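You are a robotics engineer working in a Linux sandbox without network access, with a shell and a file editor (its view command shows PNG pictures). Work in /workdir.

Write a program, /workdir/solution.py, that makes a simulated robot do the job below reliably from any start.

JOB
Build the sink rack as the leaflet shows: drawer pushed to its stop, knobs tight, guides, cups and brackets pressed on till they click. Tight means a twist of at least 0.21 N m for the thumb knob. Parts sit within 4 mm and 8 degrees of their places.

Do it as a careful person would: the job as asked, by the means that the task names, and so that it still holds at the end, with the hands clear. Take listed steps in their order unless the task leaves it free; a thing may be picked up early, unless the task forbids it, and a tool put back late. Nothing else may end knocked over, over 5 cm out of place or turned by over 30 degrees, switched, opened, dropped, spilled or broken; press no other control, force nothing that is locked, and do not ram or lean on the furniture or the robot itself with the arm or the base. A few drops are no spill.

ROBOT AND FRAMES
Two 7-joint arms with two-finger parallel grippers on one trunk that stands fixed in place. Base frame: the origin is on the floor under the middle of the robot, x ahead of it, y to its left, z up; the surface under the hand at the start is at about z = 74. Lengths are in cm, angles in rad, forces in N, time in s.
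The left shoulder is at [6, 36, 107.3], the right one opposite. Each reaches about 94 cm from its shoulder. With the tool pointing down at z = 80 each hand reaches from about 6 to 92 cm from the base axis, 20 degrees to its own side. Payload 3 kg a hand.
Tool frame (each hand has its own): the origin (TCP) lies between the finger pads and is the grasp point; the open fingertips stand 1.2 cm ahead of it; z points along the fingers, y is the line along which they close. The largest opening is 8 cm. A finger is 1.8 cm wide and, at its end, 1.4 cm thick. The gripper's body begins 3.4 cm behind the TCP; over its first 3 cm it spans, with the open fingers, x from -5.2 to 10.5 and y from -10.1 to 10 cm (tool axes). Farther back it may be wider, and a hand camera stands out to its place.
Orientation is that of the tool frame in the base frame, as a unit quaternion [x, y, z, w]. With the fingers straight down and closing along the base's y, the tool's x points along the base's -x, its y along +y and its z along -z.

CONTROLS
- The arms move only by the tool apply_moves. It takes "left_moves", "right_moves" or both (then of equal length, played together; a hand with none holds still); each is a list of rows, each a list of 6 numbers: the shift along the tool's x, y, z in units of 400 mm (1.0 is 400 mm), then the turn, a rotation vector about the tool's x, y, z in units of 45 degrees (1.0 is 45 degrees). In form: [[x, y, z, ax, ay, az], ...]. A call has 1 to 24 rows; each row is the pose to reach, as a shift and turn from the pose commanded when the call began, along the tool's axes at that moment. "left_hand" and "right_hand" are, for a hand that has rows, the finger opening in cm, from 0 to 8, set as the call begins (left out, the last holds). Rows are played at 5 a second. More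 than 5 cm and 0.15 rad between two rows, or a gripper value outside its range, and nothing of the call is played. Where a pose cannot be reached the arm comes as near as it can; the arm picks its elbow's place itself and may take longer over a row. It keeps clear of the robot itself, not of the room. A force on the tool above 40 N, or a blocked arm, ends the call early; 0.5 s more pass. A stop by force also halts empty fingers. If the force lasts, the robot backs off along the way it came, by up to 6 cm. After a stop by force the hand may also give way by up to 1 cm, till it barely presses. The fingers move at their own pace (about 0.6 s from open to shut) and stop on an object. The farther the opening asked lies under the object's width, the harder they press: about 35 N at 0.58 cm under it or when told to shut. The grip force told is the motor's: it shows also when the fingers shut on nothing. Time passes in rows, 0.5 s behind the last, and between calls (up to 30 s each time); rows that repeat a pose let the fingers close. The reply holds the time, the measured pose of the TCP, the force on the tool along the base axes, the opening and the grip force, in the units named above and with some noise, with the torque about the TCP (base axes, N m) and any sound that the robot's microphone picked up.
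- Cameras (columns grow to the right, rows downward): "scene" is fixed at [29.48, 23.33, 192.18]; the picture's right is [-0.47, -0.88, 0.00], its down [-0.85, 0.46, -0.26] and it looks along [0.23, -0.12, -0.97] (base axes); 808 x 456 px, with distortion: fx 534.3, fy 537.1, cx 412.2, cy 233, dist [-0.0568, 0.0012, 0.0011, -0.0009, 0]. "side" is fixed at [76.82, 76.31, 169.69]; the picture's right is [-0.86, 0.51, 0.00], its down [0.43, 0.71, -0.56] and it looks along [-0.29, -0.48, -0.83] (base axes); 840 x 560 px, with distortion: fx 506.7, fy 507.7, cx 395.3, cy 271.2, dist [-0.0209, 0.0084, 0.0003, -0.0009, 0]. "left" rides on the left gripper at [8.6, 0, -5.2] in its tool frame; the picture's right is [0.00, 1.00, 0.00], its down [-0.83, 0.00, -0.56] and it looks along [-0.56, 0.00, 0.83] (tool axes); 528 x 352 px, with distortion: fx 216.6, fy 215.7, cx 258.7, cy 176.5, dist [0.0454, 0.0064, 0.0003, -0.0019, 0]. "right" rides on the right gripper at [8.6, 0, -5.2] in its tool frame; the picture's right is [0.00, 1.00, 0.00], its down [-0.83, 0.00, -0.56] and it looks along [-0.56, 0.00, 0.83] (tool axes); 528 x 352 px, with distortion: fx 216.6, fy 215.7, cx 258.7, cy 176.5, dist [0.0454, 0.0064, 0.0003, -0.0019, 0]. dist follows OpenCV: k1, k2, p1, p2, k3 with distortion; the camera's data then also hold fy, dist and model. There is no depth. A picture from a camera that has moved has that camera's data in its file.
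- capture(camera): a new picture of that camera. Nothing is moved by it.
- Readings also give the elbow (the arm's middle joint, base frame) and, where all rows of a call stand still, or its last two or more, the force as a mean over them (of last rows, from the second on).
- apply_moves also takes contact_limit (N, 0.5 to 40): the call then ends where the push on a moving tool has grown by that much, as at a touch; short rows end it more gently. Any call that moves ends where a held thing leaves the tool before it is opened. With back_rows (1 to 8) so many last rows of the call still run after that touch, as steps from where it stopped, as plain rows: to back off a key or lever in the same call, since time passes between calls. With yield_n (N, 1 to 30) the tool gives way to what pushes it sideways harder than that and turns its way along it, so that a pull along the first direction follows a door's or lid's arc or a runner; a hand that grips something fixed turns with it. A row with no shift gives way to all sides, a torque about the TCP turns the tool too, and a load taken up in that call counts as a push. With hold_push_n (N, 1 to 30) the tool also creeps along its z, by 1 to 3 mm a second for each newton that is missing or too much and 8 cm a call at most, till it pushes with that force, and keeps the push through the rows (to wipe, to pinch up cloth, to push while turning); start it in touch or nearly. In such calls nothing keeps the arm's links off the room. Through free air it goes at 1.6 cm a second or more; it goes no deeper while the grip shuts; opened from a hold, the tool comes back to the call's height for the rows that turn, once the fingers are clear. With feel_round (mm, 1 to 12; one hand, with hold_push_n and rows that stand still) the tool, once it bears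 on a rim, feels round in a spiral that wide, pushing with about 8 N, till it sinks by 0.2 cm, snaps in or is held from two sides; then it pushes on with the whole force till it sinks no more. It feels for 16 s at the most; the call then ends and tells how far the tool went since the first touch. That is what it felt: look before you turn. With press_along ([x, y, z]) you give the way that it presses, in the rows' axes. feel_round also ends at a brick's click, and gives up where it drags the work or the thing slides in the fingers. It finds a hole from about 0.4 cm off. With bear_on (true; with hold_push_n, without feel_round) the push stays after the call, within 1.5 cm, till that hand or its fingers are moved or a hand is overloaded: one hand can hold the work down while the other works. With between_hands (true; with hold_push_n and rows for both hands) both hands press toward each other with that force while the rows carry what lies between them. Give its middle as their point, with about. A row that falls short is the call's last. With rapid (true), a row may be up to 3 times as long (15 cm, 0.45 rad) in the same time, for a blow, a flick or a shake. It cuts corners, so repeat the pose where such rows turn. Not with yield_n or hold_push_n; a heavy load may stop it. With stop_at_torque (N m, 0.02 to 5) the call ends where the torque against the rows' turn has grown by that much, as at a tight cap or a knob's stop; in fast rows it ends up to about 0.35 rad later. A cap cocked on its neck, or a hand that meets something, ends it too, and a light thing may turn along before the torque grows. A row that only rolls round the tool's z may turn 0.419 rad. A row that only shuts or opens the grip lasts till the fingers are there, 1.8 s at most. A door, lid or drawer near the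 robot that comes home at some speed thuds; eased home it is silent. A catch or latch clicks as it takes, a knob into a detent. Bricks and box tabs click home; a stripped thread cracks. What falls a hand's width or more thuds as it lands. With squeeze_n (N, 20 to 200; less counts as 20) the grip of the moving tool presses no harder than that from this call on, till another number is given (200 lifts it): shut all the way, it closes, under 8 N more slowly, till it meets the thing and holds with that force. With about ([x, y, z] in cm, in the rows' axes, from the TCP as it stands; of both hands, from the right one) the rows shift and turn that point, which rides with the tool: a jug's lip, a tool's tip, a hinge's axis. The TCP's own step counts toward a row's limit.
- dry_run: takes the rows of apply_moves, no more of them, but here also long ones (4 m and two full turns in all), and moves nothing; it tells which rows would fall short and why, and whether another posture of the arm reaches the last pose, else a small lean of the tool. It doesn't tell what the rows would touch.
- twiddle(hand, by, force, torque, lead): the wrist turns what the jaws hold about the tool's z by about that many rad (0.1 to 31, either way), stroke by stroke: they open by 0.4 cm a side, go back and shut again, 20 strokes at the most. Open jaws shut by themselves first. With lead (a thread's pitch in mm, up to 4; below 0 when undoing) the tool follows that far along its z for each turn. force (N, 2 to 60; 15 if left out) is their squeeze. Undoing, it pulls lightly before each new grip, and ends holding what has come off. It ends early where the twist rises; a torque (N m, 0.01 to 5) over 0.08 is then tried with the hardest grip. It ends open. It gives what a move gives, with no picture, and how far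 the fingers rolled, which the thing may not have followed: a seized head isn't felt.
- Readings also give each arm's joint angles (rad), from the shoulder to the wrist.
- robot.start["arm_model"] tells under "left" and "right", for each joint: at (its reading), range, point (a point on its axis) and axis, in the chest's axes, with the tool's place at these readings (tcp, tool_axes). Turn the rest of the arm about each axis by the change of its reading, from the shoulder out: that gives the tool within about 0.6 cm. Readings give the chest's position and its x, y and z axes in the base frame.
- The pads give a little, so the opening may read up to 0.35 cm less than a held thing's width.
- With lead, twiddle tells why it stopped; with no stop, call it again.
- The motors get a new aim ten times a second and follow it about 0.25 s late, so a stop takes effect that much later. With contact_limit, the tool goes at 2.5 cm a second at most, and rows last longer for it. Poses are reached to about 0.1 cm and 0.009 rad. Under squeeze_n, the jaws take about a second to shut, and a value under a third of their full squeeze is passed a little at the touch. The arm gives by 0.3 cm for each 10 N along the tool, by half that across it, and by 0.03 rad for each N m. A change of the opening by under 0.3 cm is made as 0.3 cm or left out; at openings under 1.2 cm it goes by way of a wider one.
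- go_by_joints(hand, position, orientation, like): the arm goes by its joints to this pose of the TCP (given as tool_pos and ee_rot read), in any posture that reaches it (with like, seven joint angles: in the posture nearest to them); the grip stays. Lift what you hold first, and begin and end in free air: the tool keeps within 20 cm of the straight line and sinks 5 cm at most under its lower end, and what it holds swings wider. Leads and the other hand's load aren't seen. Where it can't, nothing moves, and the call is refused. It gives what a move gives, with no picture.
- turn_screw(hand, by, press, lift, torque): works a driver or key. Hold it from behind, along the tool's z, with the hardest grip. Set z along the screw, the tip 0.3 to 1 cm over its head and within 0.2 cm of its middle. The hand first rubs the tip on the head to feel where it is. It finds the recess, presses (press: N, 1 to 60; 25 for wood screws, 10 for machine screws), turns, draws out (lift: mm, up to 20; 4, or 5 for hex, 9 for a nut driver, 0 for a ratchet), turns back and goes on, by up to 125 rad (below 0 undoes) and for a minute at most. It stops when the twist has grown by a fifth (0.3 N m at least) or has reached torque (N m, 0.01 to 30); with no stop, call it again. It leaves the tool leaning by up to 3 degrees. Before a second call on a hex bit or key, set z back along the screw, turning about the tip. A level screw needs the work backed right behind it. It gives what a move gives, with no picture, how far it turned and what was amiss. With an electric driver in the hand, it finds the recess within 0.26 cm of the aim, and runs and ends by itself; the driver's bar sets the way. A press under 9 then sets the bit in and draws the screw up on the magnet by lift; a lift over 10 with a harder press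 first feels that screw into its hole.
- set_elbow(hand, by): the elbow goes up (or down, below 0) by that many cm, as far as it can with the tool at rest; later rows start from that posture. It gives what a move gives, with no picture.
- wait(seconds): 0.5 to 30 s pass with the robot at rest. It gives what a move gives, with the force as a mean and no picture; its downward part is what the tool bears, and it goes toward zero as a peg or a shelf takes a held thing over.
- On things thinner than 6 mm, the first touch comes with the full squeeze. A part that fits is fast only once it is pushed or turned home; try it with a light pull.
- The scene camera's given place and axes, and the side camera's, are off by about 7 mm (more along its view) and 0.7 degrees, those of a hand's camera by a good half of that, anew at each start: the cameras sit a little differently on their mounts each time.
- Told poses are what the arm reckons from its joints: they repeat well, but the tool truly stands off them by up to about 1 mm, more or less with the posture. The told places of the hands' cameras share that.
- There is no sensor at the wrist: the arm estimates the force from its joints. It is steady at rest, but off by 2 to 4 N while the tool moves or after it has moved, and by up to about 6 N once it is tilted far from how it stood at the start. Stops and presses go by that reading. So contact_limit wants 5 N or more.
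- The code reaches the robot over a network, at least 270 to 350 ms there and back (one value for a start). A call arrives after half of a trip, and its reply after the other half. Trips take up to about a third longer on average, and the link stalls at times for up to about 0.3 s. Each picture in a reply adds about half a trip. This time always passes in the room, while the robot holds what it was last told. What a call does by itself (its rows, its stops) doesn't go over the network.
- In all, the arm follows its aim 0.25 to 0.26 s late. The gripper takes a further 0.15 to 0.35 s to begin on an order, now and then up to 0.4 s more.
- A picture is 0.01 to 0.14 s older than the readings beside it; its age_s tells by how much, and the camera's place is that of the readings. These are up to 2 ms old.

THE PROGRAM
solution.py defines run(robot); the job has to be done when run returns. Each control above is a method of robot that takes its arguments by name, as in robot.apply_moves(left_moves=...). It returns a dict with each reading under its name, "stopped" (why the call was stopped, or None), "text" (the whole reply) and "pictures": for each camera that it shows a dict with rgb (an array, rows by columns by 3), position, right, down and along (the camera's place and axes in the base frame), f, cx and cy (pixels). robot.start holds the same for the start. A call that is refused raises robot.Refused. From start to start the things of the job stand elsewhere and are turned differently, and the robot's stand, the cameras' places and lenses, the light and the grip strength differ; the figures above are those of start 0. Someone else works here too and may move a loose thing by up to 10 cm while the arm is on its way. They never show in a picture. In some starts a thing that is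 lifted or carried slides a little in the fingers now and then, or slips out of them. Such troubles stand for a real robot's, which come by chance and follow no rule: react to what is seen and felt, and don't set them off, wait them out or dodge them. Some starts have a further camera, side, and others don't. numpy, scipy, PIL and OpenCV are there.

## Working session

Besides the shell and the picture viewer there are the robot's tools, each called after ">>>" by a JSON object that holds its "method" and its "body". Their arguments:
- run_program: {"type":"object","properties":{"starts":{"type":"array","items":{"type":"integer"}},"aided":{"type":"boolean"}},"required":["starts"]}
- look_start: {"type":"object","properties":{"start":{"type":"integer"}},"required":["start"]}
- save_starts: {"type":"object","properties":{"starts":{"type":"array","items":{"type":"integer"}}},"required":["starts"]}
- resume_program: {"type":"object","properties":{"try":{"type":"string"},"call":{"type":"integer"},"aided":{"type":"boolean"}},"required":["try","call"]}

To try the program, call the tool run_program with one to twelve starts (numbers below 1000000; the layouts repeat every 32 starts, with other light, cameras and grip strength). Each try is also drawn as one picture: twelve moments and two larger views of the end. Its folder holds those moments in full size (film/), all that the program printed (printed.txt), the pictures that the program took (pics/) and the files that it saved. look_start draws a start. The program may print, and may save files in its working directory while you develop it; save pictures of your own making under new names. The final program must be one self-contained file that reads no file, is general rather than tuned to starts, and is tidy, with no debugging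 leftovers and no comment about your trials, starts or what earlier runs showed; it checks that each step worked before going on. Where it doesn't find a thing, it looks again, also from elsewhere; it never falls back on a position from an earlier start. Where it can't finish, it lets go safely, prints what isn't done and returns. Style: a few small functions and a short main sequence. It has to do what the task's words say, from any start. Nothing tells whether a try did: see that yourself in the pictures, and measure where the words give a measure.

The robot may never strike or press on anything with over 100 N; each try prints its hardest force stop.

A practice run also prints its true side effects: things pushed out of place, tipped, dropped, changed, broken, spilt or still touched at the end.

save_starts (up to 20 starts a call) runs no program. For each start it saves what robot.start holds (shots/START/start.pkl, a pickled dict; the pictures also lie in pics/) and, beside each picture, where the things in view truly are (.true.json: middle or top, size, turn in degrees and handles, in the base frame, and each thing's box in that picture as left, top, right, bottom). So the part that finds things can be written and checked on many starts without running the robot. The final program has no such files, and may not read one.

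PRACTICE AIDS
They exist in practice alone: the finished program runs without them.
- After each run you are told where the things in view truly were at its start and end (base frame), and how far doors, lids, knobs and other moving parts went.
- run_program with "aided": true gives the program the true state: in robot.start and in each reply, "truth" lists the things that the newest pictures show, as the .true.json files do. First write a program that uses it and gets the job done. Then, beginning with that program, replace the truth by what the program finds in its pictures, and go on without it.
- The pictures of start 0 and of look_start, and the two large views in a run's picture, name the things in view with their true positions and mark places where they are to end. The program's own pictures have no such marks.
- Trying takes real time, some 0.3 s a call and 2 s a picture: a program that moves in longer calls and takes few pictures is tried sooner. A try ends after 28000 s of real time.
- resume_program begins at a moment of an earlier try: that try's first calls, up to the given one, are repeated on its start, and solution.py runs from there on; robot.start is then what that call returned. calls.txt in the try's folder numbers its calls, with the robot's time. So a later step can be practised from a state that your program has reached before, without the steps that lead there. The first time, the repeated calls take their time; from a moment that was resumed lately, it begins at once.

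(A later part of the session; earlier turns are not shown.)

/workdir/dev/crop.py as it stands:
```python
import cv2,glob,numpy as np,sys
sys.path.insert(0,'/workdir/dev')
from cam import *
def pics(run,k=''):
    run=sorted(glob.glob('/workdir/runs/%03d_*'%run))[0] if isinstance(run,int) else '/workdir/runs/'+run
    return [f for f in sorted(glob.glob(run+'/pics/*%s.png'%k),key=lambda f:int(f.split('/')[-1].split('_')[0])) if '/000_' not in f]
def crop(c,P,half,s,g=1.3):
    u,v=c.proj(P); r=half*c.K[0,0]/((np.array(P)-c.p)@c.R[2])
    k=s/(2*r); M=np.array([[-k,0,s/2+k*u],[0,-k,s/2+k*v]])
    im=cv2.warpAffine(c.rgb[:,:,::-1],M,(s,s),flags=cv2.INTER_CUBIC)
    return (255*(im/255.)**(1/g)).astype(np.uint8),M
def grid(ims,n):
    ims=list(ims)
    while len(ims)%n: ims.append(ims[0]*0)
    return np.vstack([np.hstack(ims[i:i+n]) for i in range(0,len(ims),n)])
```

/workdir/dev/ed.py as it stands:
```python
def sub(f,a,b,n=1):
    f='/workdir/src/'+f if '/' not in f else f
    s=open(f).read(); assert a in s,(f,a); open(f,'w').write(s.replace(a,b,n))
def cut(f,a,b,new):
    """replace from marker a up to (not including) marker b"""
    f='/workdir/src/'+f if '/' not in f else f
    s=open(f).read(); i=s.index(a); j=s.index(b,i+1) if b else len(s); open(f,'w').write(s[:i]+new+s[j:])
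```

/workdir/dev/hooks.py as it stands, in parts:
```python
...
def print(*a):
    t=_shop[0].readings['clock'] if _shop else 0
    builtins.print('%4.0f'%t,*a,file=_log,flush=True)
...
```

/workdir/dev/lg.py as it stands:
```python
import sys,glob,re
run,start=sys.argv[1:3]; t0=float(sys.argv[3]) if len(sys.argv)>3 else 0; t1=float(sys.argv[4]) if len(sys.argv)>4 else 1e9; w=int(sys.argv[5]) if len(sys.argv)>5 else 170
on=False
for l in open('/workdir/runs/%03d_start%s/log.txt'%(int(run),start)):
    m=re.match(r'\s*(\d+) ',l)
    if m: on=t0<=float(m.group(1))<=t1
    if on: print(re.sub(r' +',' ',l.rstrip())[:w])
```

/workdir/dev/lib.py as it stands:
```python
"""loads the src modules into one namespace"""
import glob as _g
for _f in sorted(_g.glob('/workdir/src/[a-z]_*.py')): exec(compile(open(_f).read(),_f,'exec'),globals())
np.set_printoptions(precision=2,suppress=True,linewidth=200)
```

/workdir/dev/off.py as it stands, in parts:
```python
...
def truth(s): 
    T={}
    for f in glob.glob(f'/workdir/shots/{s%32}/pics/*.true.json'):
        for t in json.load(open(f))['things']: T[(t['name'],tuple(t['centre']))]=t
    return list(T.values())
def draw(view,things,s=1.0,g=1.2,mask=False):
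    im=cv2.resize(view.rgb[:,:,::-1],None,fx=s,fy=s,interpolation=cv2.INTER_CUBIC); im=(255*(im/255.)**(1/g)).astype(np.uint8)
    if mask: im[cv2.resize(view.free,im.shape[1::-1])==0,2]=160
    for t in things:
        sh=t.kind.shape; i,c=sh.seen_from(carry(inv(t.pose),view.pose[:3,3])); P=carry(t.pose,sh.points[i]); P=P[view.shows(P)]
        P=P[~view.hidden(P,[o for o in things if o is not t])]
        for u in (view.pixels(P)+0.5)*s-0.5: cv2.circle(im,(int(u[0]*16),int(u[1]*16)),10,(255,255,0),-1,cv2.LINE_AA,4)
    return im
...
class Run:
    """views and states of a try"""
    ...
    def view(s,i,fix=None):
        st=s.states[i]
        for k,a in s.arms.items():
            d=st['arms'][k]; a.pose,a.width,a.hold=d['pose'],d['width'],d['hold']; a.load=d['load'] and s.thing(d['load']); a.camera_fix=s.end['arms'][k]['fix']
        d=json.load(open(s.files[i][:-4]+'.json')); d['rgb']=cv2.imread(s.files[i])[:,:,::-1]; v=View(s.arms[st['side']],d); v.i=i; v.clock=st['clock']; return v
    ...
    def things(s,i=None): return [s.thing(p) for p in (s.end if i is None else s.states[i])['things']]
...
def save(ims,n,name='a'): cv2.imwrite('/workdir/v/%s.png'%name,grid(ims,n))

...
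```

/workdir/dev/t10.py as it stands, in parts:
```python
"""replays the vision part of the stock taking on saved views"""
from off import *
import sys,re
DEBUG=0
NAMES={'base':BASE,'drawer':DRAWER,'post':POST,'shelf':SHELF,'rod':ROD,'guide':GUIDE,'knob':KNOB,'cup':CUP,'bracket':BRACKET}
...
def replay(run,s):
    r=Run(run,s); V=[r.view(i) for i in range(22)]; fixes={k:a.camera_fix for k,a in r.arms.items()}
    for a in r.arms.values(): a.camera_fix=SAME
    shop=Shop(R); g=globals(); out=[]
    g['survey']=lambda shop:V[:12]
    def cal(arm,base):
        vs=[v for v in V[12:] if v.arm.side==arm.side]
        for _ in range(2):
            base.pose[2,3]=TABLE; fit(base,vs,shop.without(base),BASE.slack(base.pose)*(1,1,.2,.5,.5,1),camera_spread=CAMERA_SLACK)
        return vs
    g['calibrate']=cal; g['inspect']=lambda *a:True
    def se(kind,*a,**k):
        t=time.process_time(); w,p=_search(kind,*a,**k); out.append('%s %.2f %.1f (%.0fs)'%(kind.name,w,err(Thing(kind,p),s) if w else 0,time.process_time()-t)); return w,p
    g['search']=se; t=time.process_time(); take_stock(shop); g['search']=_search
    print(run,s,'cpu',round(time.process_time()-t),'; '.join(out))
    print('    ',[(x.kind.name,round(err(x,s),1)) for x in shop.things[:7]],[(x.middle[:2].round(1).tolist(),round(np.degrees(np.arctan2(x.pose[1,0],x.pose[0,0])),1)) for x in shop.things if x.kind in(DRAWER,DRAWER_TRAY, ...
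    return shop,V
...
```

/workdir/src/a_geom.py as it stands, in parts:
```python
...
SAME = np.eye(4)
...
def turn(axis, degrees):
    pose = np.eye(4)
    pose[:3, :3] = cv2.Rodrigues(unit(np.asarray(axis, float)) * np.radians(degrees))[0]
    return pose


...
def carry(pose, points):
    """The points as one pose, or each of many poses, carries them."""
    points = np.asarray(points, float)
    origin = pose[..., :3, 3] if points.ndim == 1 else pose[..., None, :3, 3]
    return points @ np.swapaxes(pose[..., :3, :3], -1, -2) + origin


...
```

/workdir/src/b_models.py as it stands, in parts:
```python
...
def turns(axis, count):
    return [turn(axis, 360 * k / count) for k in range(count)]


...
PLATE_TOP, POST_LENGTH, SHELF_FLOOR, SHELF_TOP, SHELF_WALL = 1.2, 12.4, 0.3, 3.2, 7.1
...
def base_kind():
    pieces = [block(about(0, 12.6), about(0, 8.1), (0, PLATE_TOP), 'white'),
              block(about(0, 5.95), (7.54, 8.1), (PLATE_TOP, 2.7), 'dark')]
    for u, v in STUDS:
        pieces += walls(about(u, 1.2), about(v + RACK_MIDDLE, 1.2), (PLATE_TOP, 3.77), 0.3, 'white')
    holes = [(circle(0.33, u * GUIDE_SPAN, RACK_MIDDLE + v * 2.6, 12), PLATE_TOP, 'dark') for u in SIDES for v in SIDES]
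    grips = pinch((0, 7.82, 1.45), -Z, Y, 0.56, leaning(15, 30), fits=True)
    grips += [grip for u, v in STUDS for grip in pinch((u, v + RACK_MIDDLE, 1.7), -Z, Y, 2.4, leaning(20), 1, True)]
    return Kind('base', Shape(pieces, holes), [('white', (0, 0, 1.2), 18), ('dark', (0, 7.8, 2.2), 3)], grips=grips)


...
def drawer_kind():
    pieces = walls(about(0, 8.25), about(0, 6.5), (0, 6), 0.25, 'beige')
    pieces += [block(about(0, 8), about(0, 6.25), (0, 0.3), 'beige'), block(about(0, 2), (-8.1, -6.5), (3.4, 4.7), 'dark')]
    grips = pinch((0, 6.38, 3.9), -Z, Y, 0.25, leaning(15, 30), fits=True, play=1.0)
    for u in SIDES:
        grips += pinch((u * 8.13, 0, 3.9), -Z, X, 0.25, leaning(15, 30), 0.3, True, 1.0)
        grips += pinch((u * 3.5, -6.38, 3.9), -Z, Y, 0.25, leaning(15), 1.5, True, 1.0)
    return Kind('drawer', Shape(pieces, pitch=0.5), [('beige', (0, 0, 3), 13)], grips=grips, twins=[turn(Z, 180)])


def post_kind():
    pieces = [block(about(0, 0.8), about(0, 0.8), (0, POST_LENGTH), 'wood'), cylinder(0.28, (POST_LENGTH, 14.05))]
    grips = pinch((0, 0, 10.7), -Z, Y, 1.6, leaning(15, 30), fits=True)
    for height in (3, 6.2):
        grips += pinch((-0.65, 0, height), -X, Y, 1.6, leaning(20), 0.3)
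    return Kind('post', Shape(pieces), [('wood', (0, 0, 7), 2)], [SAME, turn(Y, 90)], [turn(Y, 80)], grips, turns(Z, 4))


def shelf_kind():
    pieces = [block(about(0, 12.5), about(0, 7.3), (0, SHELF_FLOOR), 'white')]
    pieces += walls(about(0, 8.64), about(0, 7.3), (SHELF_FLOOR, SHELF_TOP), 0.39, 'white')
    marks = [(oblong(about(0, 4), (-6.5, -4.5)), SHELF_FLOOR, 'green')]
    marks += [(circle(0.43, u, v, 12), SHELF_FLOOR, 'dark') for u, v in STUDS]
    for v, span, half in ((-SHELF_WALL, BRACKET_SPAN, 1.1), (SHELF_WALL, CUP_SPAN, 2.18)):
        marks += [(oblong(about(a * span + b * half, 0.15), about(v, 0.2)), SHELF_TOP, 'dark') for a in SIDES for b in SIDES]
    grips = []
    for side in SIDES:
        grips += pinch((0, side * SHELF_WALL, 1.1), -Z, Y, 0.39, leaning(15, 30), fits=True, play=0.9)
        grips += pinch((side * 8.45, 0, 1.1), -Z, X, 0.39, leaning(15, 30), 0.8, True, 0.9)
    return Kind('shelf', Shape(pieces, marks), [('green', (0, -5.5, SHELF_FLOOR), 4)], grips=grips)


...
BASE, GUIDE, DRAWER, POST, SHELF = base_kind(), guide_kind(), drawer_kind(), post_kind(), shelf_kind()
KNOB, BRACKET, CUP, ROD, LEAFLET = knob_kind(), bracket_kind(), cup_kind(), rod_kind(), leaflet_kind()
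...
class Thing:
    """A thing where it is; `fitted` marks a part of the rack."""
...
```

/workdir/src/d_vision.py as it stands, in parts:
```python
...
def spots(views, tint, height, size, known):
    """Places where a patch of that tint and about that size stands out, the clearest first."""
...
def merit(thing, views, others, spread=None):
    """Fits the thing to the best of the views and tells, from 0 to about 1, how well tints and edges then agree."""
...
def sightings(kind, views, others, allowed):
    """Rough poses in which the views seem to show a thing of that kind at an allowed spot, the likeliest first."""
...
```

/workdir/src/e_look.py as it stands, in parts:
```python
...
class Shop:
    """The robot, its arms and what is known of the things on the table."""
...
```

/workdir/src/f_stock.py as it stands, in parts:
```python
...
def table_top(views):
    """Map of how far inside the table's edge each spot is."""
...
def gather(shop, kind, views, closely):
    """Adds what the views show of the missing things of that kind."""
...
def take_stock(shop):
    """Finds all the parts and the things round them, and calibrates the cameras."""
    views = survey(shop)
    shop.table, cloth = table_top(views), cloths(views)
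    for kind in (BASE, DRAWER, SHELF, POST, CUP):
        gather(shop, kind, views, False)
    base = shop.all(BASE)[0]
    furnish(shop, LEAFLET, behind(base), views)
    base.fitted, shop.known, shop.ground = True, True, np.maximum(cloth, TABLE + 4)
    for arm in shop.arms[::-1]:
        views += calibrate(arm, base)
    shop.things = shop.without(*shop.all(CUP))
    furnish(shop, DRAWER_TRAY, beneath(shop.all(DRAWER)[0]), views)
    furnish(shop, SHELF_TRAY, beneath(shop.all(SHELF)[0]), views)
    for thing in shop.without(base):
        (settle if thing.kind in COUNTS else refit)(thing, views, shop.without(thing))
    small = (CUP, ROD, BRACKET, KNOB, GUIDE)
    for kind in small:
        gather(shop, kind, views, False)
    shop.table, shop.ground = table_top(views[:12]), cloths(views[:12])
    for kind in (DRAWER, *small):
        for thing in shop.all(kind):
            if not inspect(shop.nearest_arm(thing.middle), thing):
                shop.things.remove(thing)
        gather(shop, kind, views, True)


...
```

View /workdir/start0/pics/000_scene.png

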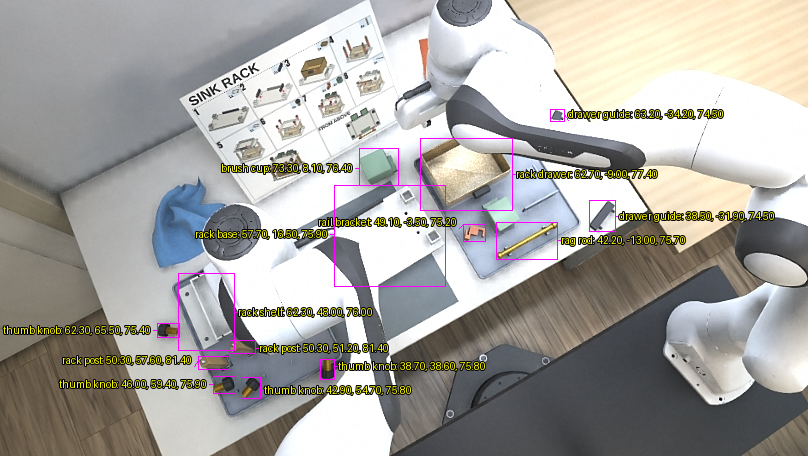

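```bash
cd /workdir/dev; python - <<'E'
from ed import *
sub('/workdir/dev/t10.py',"from off import *\nimport sys,re\nDEBUG=0","from off import *\nimport sys,re,lib\ng=vars(lib); g['DEBUG']=0")
sub('/workdir/dev/t10.py',"shop=Shop(R); g=globals(); out=[]","shop=Shop(R); out=[]")
E
(timeout 500 python t10.py 13:0 13:1 13:2 13:5 > /tmp/o1.txt 2>&1 &  timeout 500 python t10.py 12:13 12:21 12:26 12:31 > /tmp/o2.txt 2>&1; wait); cat /tmp/o1.txt /tmp/o2.txt
```

```text
Traceback (most recent call last):
  File "/workdir/dev/t10.py", line 29, in <module>
    for a in sys.argv[1:]: replay(*map(int,a.split(':')))
                           ~~~~~~^^^^^^^^^^^^^^^^^^^^^^^^
  File "/workdir/dev/t10.py", line 23, in replay
    g['search']=se; t=time.process_time(); take_stock(shop); g['search']=_search
                                           ~~~~~~~~~~^^^^^^
  File "/workdir/src/f_stock.py", line 116, in take_stock
    furnish(shop, SHELF_TRAY, beneath(shop.all(SHELF)[0]), views)
                                      ~~~~~~~~~~~~~~~^^^
IndexError: list index out of range
12 13 cpu 99 base 0.75 0.4 (9s); drawer 0.74 1.8 (5s); shelf 0.72 0.5 (7s); post 0.76 0.8 (5s); post 0.80 0.8 (5s); post 0.77 0.7 (5s); post 0.75 0.6 (5s); cup 0.81 33.1 (2s); cup 0.86 0.2 (3s); cup 0.97 33.3 (2s); cup 0.99 0.1 (2s); rod 0.97 0.0 (1s); bracket 1.07 0.1 (3s); bracket 1.10 32.9 (2s); knob 0.88 0.1 (4s); knob 0.77 0.2 (6s); knob 0.76 0.1 (5s); knob 0.70 0.1 (5s); guide 1.06 0.1 (5s); guide 0.63 0.4 (7s)
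     [('base', np.float64(0.1)), ('drawer', np.float64(1.7)), ('shelf', np.float64(0.5)), ('post', np.float64(0.6)), ('post', np.float64(0.1)), ('post', np.float64(0.1)), ('post', np.float64(0.0))] [([64.3, -18.8], np.float64(90.0)), ([55.4, -22.9], np.float64(-90.1)), ([57.3, 39.0], np.float64(-87.8))]
12 21 cpu 78 base 0.81 0.3 (3s); drawer 0.80 0.2 (4s); shelf 0.68 0.5 (6s); post 0.81 0.2 (4s); post 0.74 0.5 (3s); post 0.77 0.3 (4s); post 0.72 0.0 (4s); cup 1.01 44.6 (2s); cup 1.02 0.2 (2s); cup 1.00 0.1 (2s); cup 1.15 44.6 (2s); rod 0.93 0.1 (2s); bracket 1.01 37.3 (3s); bracket 1.18 0.1 (3s); knob 1.07 0.2 (3s); knob 1.07 0.1 (3s); knob 1.13 0.1 (3s); knob 0.82 0.2 (3s); guide 0.95 0.1 (6s); guide 0.97 0.0 (6s)
     [('base', np.float64(0.1)), ('drawer', np.float64(0.1)), ('shelf', np.float64(0.4)), ('post', np.float64(0.1)), ('post', np.float64(0.1)), ('post', np.float64(0.1)), ('post', np.float64(0.1))] [([77.8, -14.0], np.float64(-89.7)), ([70.6, -17.9], np.float64(-89.7)), ([70.2, 43.5], np.float64(-90.1))]
12 26 cpu 77 base 0.72 0.1 (6s); drawer 0.64 0.5 (3s); shelf 0.64 0.4 (5s); post 0.78 0.2 (4s); post 0.74 0.2 (4s); post 0.71 0.4 (3s); post 0.67 0.1 (4s); cup 0.71 0.6 (3s); cup 0.86 6.6 (2s); cup 0.78 0.0 (4s); cup 0.94 7.1 (2s); rod 0.87 0.7 (2s); bracket 0.88 0.1 (3s); bracket 1.13 35.2 (2s); knob 1.03 0.2 (3s); knob 0.94 0.1 (3s); knob 0.92 0.0 (3s); knob 0.89 0.1 (3s); guide 0.88 0.2 (5s); guide 0.90 0.2 (3s)
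     [('base', np.float64(0.1)), ('drawer', np.float64(0.3)), ('shelf', np.float64(0.6)), ('post', np.float64(0.0)), ('post', np.float64(0.1)), ('post', np.float64(0.1)), ('post', np.float64(0.2))] [([72.7, -28.9], np.float64(-89.8)), ([65.4, -32.9], np.float64(-90.0)), ([65.2, 28.9], np.float64(-90.1))]
12 31 cpu 65 base 0.76 0.5 (7s); drawer 0.97 0.5 (2s); shelf 0.68 0.4 (5s); post 0.93 0.4 (1s); post 0.82 0.4 (2s); post 0.89 0.4 (2s); post 1.00 0.4 (2s); cup 1.05 57.8 (1s); cup 0.83 0.3 (2s); cup 0.94 0.2 (2s); cup 0.90 57.6 (2s); rod 0.94 0.3 (1s); bracket 1.19 0.1 (3s); bracket 1.03 37.4 (3s); knob 0.96 0.2 (3s); knob 0.94 0.3 (2s); knob 0.87 0.3 (3s); knob 0.88 0.2 (3s); guide 0.90 0.3 (4s); guide 0.91 0.5 (5s)
     [('base', np.float64(0.1)), ('drawer', np.float64(0.2)), ('shelf', np.float64(0.2)), ('post', np.float64(0.2)), ('post', np.float64(0.2)), ('post', np.float64(0.2)), ('post', np.float64(0.1))] [([64.7, -23.3], np.float64(92.7)), ([60.5, -27.9], np.float64(-89.5)), ([58.8, 32.4], np.float64(-93.9))]
```

```bash
cd /workdir/dev; cat > t11.py <<'E'
from t10 import *
g['DEBUG']=2
r=Run(13,0); V=[r.view(i) for i in range(12)]
for a in r.arms.values(): a.camera_fix=SAME
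shop=Shop(R); shop.table=table_top(V)
for k in (BASE,DRAWER,SHELF): gather(shop,k,V,False)
print([t for t in truth(0) if 'shelf' in t['name']][0])
sh=[t for t in r.things(30) if t.kind is SHELF][0]
print(sh.middle, merit(Thing(SHELF,sh.pose),V,shop.things))
for p in sightings(SHELF,V,shop.things,lambda s:True)[:5]: print(carry(p,SHELF.shape.middle), np.degrees(np.arctan2(p[1,0],p[0,0])))
print(spots(V,'green',74.5,4,shop.things)[:8])
save([draw(v,[sh],0.9) for v in V[:6]],3)
E
python t11.py
```

```text
     base [58.3 18.  75.9] 0.65
     base [56.4 13.7 75.9] 0.67
     base [58.1 20.8 75.9] 0.66
gather base 0.67 [58.1 16.3 75.9]
     drawer [61.7 -8.7 77. ] 0.54
     drawer [ 95.1 -50.4  77. ] 0.24
     drawer [38.9 81.7 77. ] 0.17
gather drawer 0.62 [64.4 -9.  78.1]
     shelf [63.3 47.9 75.6] 0.4
     shelf [78.3  5.3 75.6] 0.23
     shelf [ 52.6 -15.5  75.6] 0.27
gather shelf 0.4 [62.  47.9 75.6]
{'name': 'rack shelf', 'centre': [62.3, 48.0, 76.0], 'size': [25.0, 14.6, 3.2], 'yaw': -90.0, 'tilt': 0, 'foot_top_z': [74.4, 77.6], 'box': [267, 107, 430, 193]}
[62.2  47.98 76.04] 0.4934999039760866
[64.04 47.   75.6 ] -106.23403271242796
[78.52  5.21 75.6 ] -120.72539561825116
[ 52.76 -15.36  75.6 ] -150.00000000021004
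[85.14 -1.86 75.6 ] 158.18173443632233
[109.17   0.52  75.6 ] 150.1822944450795
[array([73.5,  7.7, 74.5]), array([ 49.9, -10.7,  74.5]), array([56.7, 47.3, 74.5]), array([111.9,   5.3,  74.5]), array([105.5,  10.5,  74.5]), array([111.5, -11.9,  74.5]), array([82.3,  7.3, 74.5]), array([90.7, 23.7, 74.5])]
```

View /workdir/v/a.png

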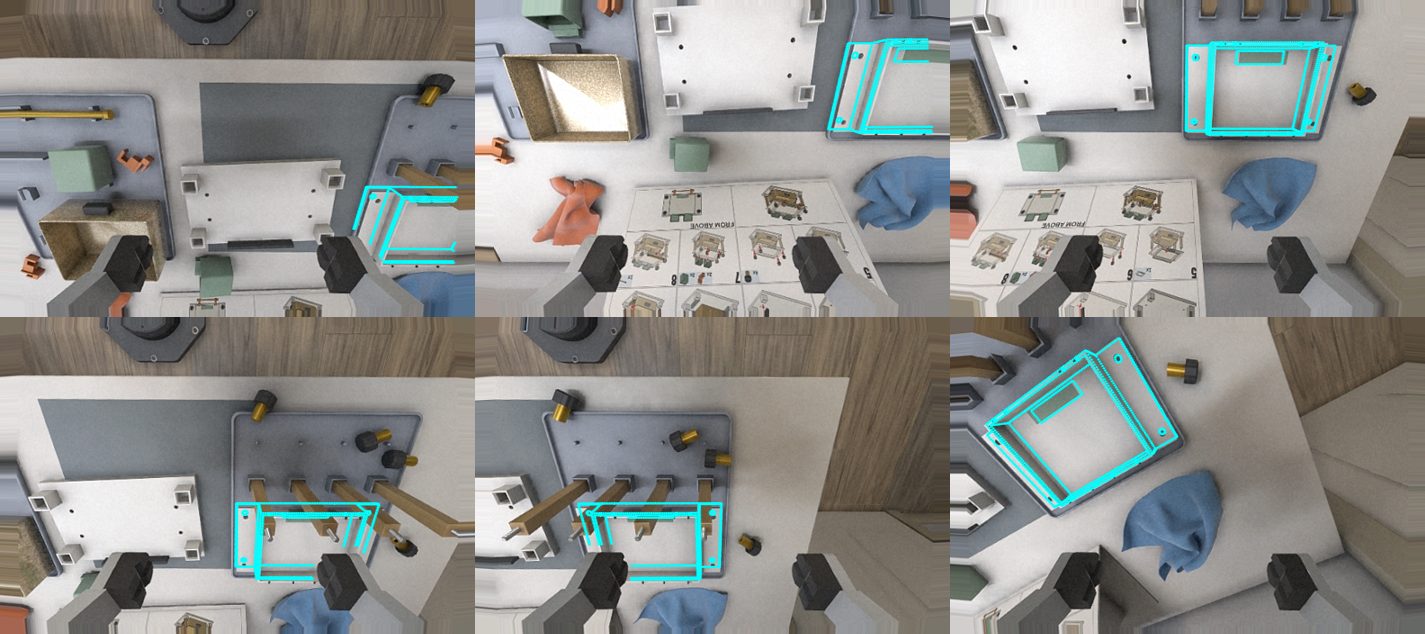

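```bash
cd /workdir/dev; python - <<'E'
from ed import *
sub('b_models.py',"[('green', (0, -5.5, SHELF_FLOOR), 4)], grips=grips)","[('green', (0, -5.5, SHELF_FLOOR), 4)], grips=grips, plain=0.38)")
sub('b_models.py',"('dark', (0, 7.8, 2.2), 3)], grips=grips)","('dark', (0, 7.8, 2.2), 3)], grips=grips, plain=0.46)")
sub('b_models.py',"grips=grips, twins=[turn(Z, 180)])","grips=grips, twins=[turn(Z, 180)], plain=0.5)")
sub('b_models.py',"[turn(Y, 80)], grips, turns(Z, 4))","[turn(Y, 80)], grips, turns(Z, 4),\n                twins=turns(Z, 16)[1:4])")
sub('f_stock.py',"(BASE, DRAWER, SHELF, POST, CUP)","(BASE, DRAWER, POST, SHELF, CUP)")
E
python - <<'E'
import sys; sys.path.insert(0,'/workdir/dev')
from off import *
for s in range(32):
    T=truth(s); print(s,[(t['name'].split()[-1],round(t['yaw']),t['tilt']) for t in T if t['name'].split()[-1] in('base','drawer','shelf','post')])
E
```

```text
0 [('base', -87, 0), ('drawer', -90, 0), ('post', -90, 0), ('post', -90, 0), ('post', -90, 0), ('post', -90, 0), ('shelf', -90, 0)]
1 [('base', -95, 0), ('drawer', -90, 0), ('post', -90, 0), ('post', -90, 0), ('post', -90, 0), ('post', -90, 0), ('shelf', -90, 0)]
2 [('base', -85, 0), ('drawer', -90, 0), ('post', -90, 0), ('post', -90, 0), ('post', -90, 0), ('post', -90, 0), ('shelf', -90, 0)]
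3 [('base', -87, 0), ('drawer', -90, 0), ('post', -87, 0), ('post', -87, 0), ('post', -87, 0), ('post', -87, 0), ('shelf', -87, 0)]
4 [('base', -97, 0), ('drawer', -90, 0), ('post', -90, 0), ('post', -90, 0), ('post', -90, 0), ('post', -90, 0), ('shelf', -90, 0)]
5 [('base', -83, 0), ('drawer', -90, 0), ('post', -90, 0), ('post', -90, 0), ('post', -90, 0), ('post', -90, 0), ('shelf', -90, 0)]
6 [('base', -78, 0), ('drawer', -90, 0), ('post', -90, 0), ('post', -90, 0), ('post', -90, 0), ('post', -90, 0), ('shelf', -90, 0)]
7 [('base', -88, 0), ('drawer', -90, 0), ('post', -87, 0), ('post', -87, 0), ('post', -87, 0), ('post', -87, 0), ('shelf', -87, 0)]
8 [('base', -91, 0), ('drawer', -90, 0), ('post', -90, 0), ('post', -90, 0), ('post', -90, 0), ('post', -90, 0), ('shelf', -90, 0)]
9 [('base', -90, 0), ('drawer', -90, 0), ('post', -90, 0), ('post', -90, 0), ('post', -90, 0), ('post', -90, 0), ('shelf', -90, 0)]
10 [('base', -88, 0), ('drawer', -5, 0), ('post', -90, 0), ('post', -90, 0), ('post', -90, 0), ('post', -90, 0), ('shelf', -90, 0)]
11 [('base', -87, 0), ('drawer', -90, 0), ('post', -90, 0), ('post', -90, 0), ('post', -90, 0), ('post', -90, 0), ('shelf', -90, 0)]
12 [('base', -93, 0), ('drawer', -90, 0), ('post', -90, 0), ('post', -90, 0), ('post', -90, 0), ('post', -90, 0), ('shelf', -90, 0)]
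13 [('base', -88, 0), ('drawer', -90, 0), ('post', -88, 0), ('post', -88, 0), ('post', -88, 0), ('post', -88, 0), ('shelf', -88, 0)]
14 [('base', -81, 0), ('drawer', -90, 0), ('post', -90, 0), ('post', -90, 0), ('post', -90, 0), ('post', -90, 0), ('shelf', -90, 0)]
15 [('base', -85, 0), ('drawer', -90, 0), ('post', -90, 0), ('post', -90, 0), ('post', -90, 0), ('post', -90, 0), ('shelf', -90, 0)]
16 [('base', -95, 0), ('drawer', -90, 0), ('post', -87, 0), ('post', -87, 0), ('post', -87, 0), ('post', -87, 0), ('shelf', -87, 0)]
17 [('base', -91, 0), ('drawer', -90, 0), ('post', -90, 0), ('post', -90, 0), ('post', -90, 0), ('post', -90, 0), ('shelf', -90, 0)]
18 [('base', -88, 0), ('drawer', -90, 0), ('post', -90, 0), ('post', -90, 0), ('post', -90, 0), ('post', -90, 0), ('shelf', -90, 0)]
19 [('base', -90, 0), ('drawer', -90, 0), ('post', -89, 0), ('post', -89, 0), ('post', -89, 0), ('post', -89, 0), ('shelf', -89, 0)]
20 [('base', -89, 0), ('drawer', -90, 0), ('post', -90, 0), ('post', -90, 0), ('post', -90, 0), ('post', -90, 0), ('shelf', -90, 0)]
21 [('base', -89, 0), ('drawer', -90, 0), ('post', -90, 0), ('post', -90, 0), ('post', -90, 0), ('post', -90, 0), ('shelf', -90, 0)]
22 [('base', -99, 0), ('drawer', -90, 0), ('post', -90, 0), ('post', -90, 0), ('post', -90, 0), ('post', -90, 0), ('shelf', -90, 0)]
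23 [('base', -94, 0), ('drawer', -90, 0), ('post', -90, 0), ('post', -90, 0), ('post', -90, 0), ('post', -90, 0), ('shelf', -90, 0)]
24 [('base', -89, 0), ('drawer', -90, 0), ('post', -90, 0), ('post', -90, 0), ('post', -90, 0), ('post', -90, 0), ('shelf', -90, 0)]
25 [('base', -89, 0), ('drawer', -90, 0), ('post', -90, 0), ('post', -90, 0), ('post', -90, 0), ('post', -90, 0), ('shelf', -90, 0)]
26 [('base', -88, 0), ('drawer', -90, 0), ('post', -90, 0), ('post', -90, 0), ('post', -90, 0), ('post', -90, 0), ('shelf', -90, 0)]
27 [('base', -92, 0), ('drawer', -90, 0), ('post', -90, 0), ('post', -90, 0), ('post', -90, 0), ('post', -90, 0), ('shelf', -90, 0)]
28 [('base', -92, 0), ('drawer', -90, 0), ('post', -90, 0), ('post', -90, 0), ('post', -90, 0), ('post', -90, 0), ('shelf', -90, 0)]
29 [('base', -73, 0), ('drawer', -90, 0), ('post', -91, 0), ('post', -91, 0), ('post', -91, 0), ('post', -91, 0), ('shelf', -91, 0)]
30 [('base', -91, 0), ('drawer', -90, 0), ('post', -90, 0), ('post', -90, 0), ('post', -90, 0), ('post', -90, 0), ('shelf', -90, 0)]
31 [('base', -93, 0), ('drawer', 92, 0), ('post', -94, 0), ('post', -94, 0), ('post', -94, 0), ('post', -94, 0), ('shelf', -94, 0)]
```

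```bash
cd /workdir/dev; python lg.py 13 5 0 2000 230 | grep -E "lowered|felt|press|check|touch|CHECK" | head -60; python lg.py 14 5 0 2000 230 | head -30
```

```text
 247 CHECKPOINT 0 94
 281 touch [0.72 0.18] [-1.2 -0.3 0.5] ose now lies on the row's line, as far along as the tool got
 281 lowered [0.07 0.01 0.62]
 283 press 10 {'feel_round': 4} clock: 283.1
the right tool went since the first touch: [-0.06, 0.01, -0.71]
 283 felt [ 0.02 0.05 -0.08]
 286 press 28 {} clock: 286.3
 286 pressed [ 0.02 0.05 -0.1 ]
 295 check guide 0.59 [ 0.01 0.04 -0.07 0.79 -0.16 -0.37]
 297 CHECKPOINT 1 123
 392 lowered [0.04 0.01 0.09]
 396 press 28 {} clock: 395.7
 396 pressed [ 0. 0.03 -0.02]
 404 check guide 0.72 [ 0.01 0.02 -0.13 -0.23 -0.09 0.01]
 406 CHECKPOINT 2 185
 462 lowered [-0.02 0.01 0.03]
 472 check drawer 0.42 [-0.04 -0.08 -0.05 -0.24 0.23 -0.04]
 474 CHECKPOINT 3 224
 513 lowered [ 0.03 -0.02 0.09]
 516 press 12 {} clock: 516.2
 516 pressed [ 0.06 -0.02 0.07]
 524 check post 0.59 [-0.03 -0.28 0.01 -0.62 0.04 -0.27]
 526 CHECKPOINT 4 253
 574 lowered [ 0.06 -0.01 0.16]
 577 press 12 {} clock: 576.9
 577 pressed [ 0.06 -0.01 0.15]
 584 check post 0.66 [ 0.16 -0.01 0.08 -0.23 0.07 -0.25]
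 586 CHECKPOINT 5 284
 626 lowered [ 0.07 -0.02 -0.05]
 629 press 12 {} clock: 629.4
 629 pressed [ 0.09 -0.05 -0.06]
 638 check post 0.55 [ 0.01 0.09 0.18 0.9 -0.08 -0.61]
 640 CHECKPOINT 6 313
 671 lowered [-1.25 0.22 3.24]
 691 press 10 {'feel_round': 4} clock: 690.9
the left tool went since the first touch: [0.04, -0.01, -0.17]
 691 felt [-1.25 0.26 -0.77]
 694 press 12 {} clock: 694.2
 694 pressed [-1.19 0.26 -0.77]
 702 check post 0.27 [-0.11 -0.04 -0.83 -0.93 3.29 -0.01]
 704 CHECKPOINT 7 343
 757 touch [1.02 0.96] [-0.6 -1.7 3.2] ose now lies on the row's line, as far along as the tool got
 757 lowered [-0.01 -0.02 0.92]
 764 check shelf 0.36 [ 0.02 0.22 0.96 0.52 -0.61 0.5 ]
 766 CHECKPOINT 8 380
 640 resumed /workdir/runs/013_start5/cp_6.pkl 639.7 639.7
 641 CHECKPOINT 6 314
 647 inspect post [63. 22.9 81.4] 2 0.4 [ 0.4 22.6]
 647 pick post [63.2 23. 81.2] left [ 0. 0. 11.9] 0.7 0.4 0.0 [ 0.02 -0.01 -1. ]
 650 front 0.41 [0.02 0.16]
 657 clasp left 1.6 1.83 30.2 [-2.2 -0.6 3.2]
 660 held left 1 1.62 [0.55 0.48] [-0.06 -0.02 -0.1 -0.74 2.7 -0.11]
 660 options left 0.0 6.7 20
 665 held left 1 1.56 [0.36 0.42] [ 0.18 0.01 0.12 -0.87 2.16 0.02]
 665 rack 0.32 [ 0.03 -0.11 0.03 0. 0.04 0.04]
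 668 held left 1 1.56 [0.38 0.54] [ 0.1 0.01 0.22 -0.39 -2.26 0. ] [ -0.31 0. 0.31 -0.19 -10.62 -0.1 ] SLID
 668 rack 0.35 [ 0.03 -0. 0.05 0.01 0.06 0.01]
 672 lowered [-0.13 0.29 2.35]
 690 press 10 {'feel_round': 4} left hand out of reach, approached as far as the arm can: row 4 (row 4: the arm is stretched; short by 0.0 cm and 0.0 rad) | the left tool went since the first touch: [0.39, 0.3, 0.02]
 690 felt [0.28 0.56 2.04]
 693 press 12 {}
 693 pressed [0.24 0.51 2.03]
 701 rack 0.32 [-0.01 -0.01 0.01 -0.02 0.05 0.08]
 701 check post 0.14 [-0.86 1.62 2.13 7.56 0.83 -0.49]
 703 CHECKPOINT 7 343
 711 inspect shelf [75. 26.2 75.2] 2 0.32 [ 3.8 11.6]
 719 inspect shelf [75.7 22.5 76.2] 2 0.32 [0.1 0.1]
 730 inspect shelf [75.7 22.5 76.2] 3 0.31 [0.1 0.4]
 730 7 the shelf is not where it was
 730 Traceback (most recent call last):
 File "solution.py", line 1788, in run
 try: mount(shop,STEPS[k]); break
 ~~~~~^^^^^^^^^^^^^^^
 File "solution.py", line 1718, in mount
 arm, same = fetch(shop, step.kind, place_of(shop, step))
```

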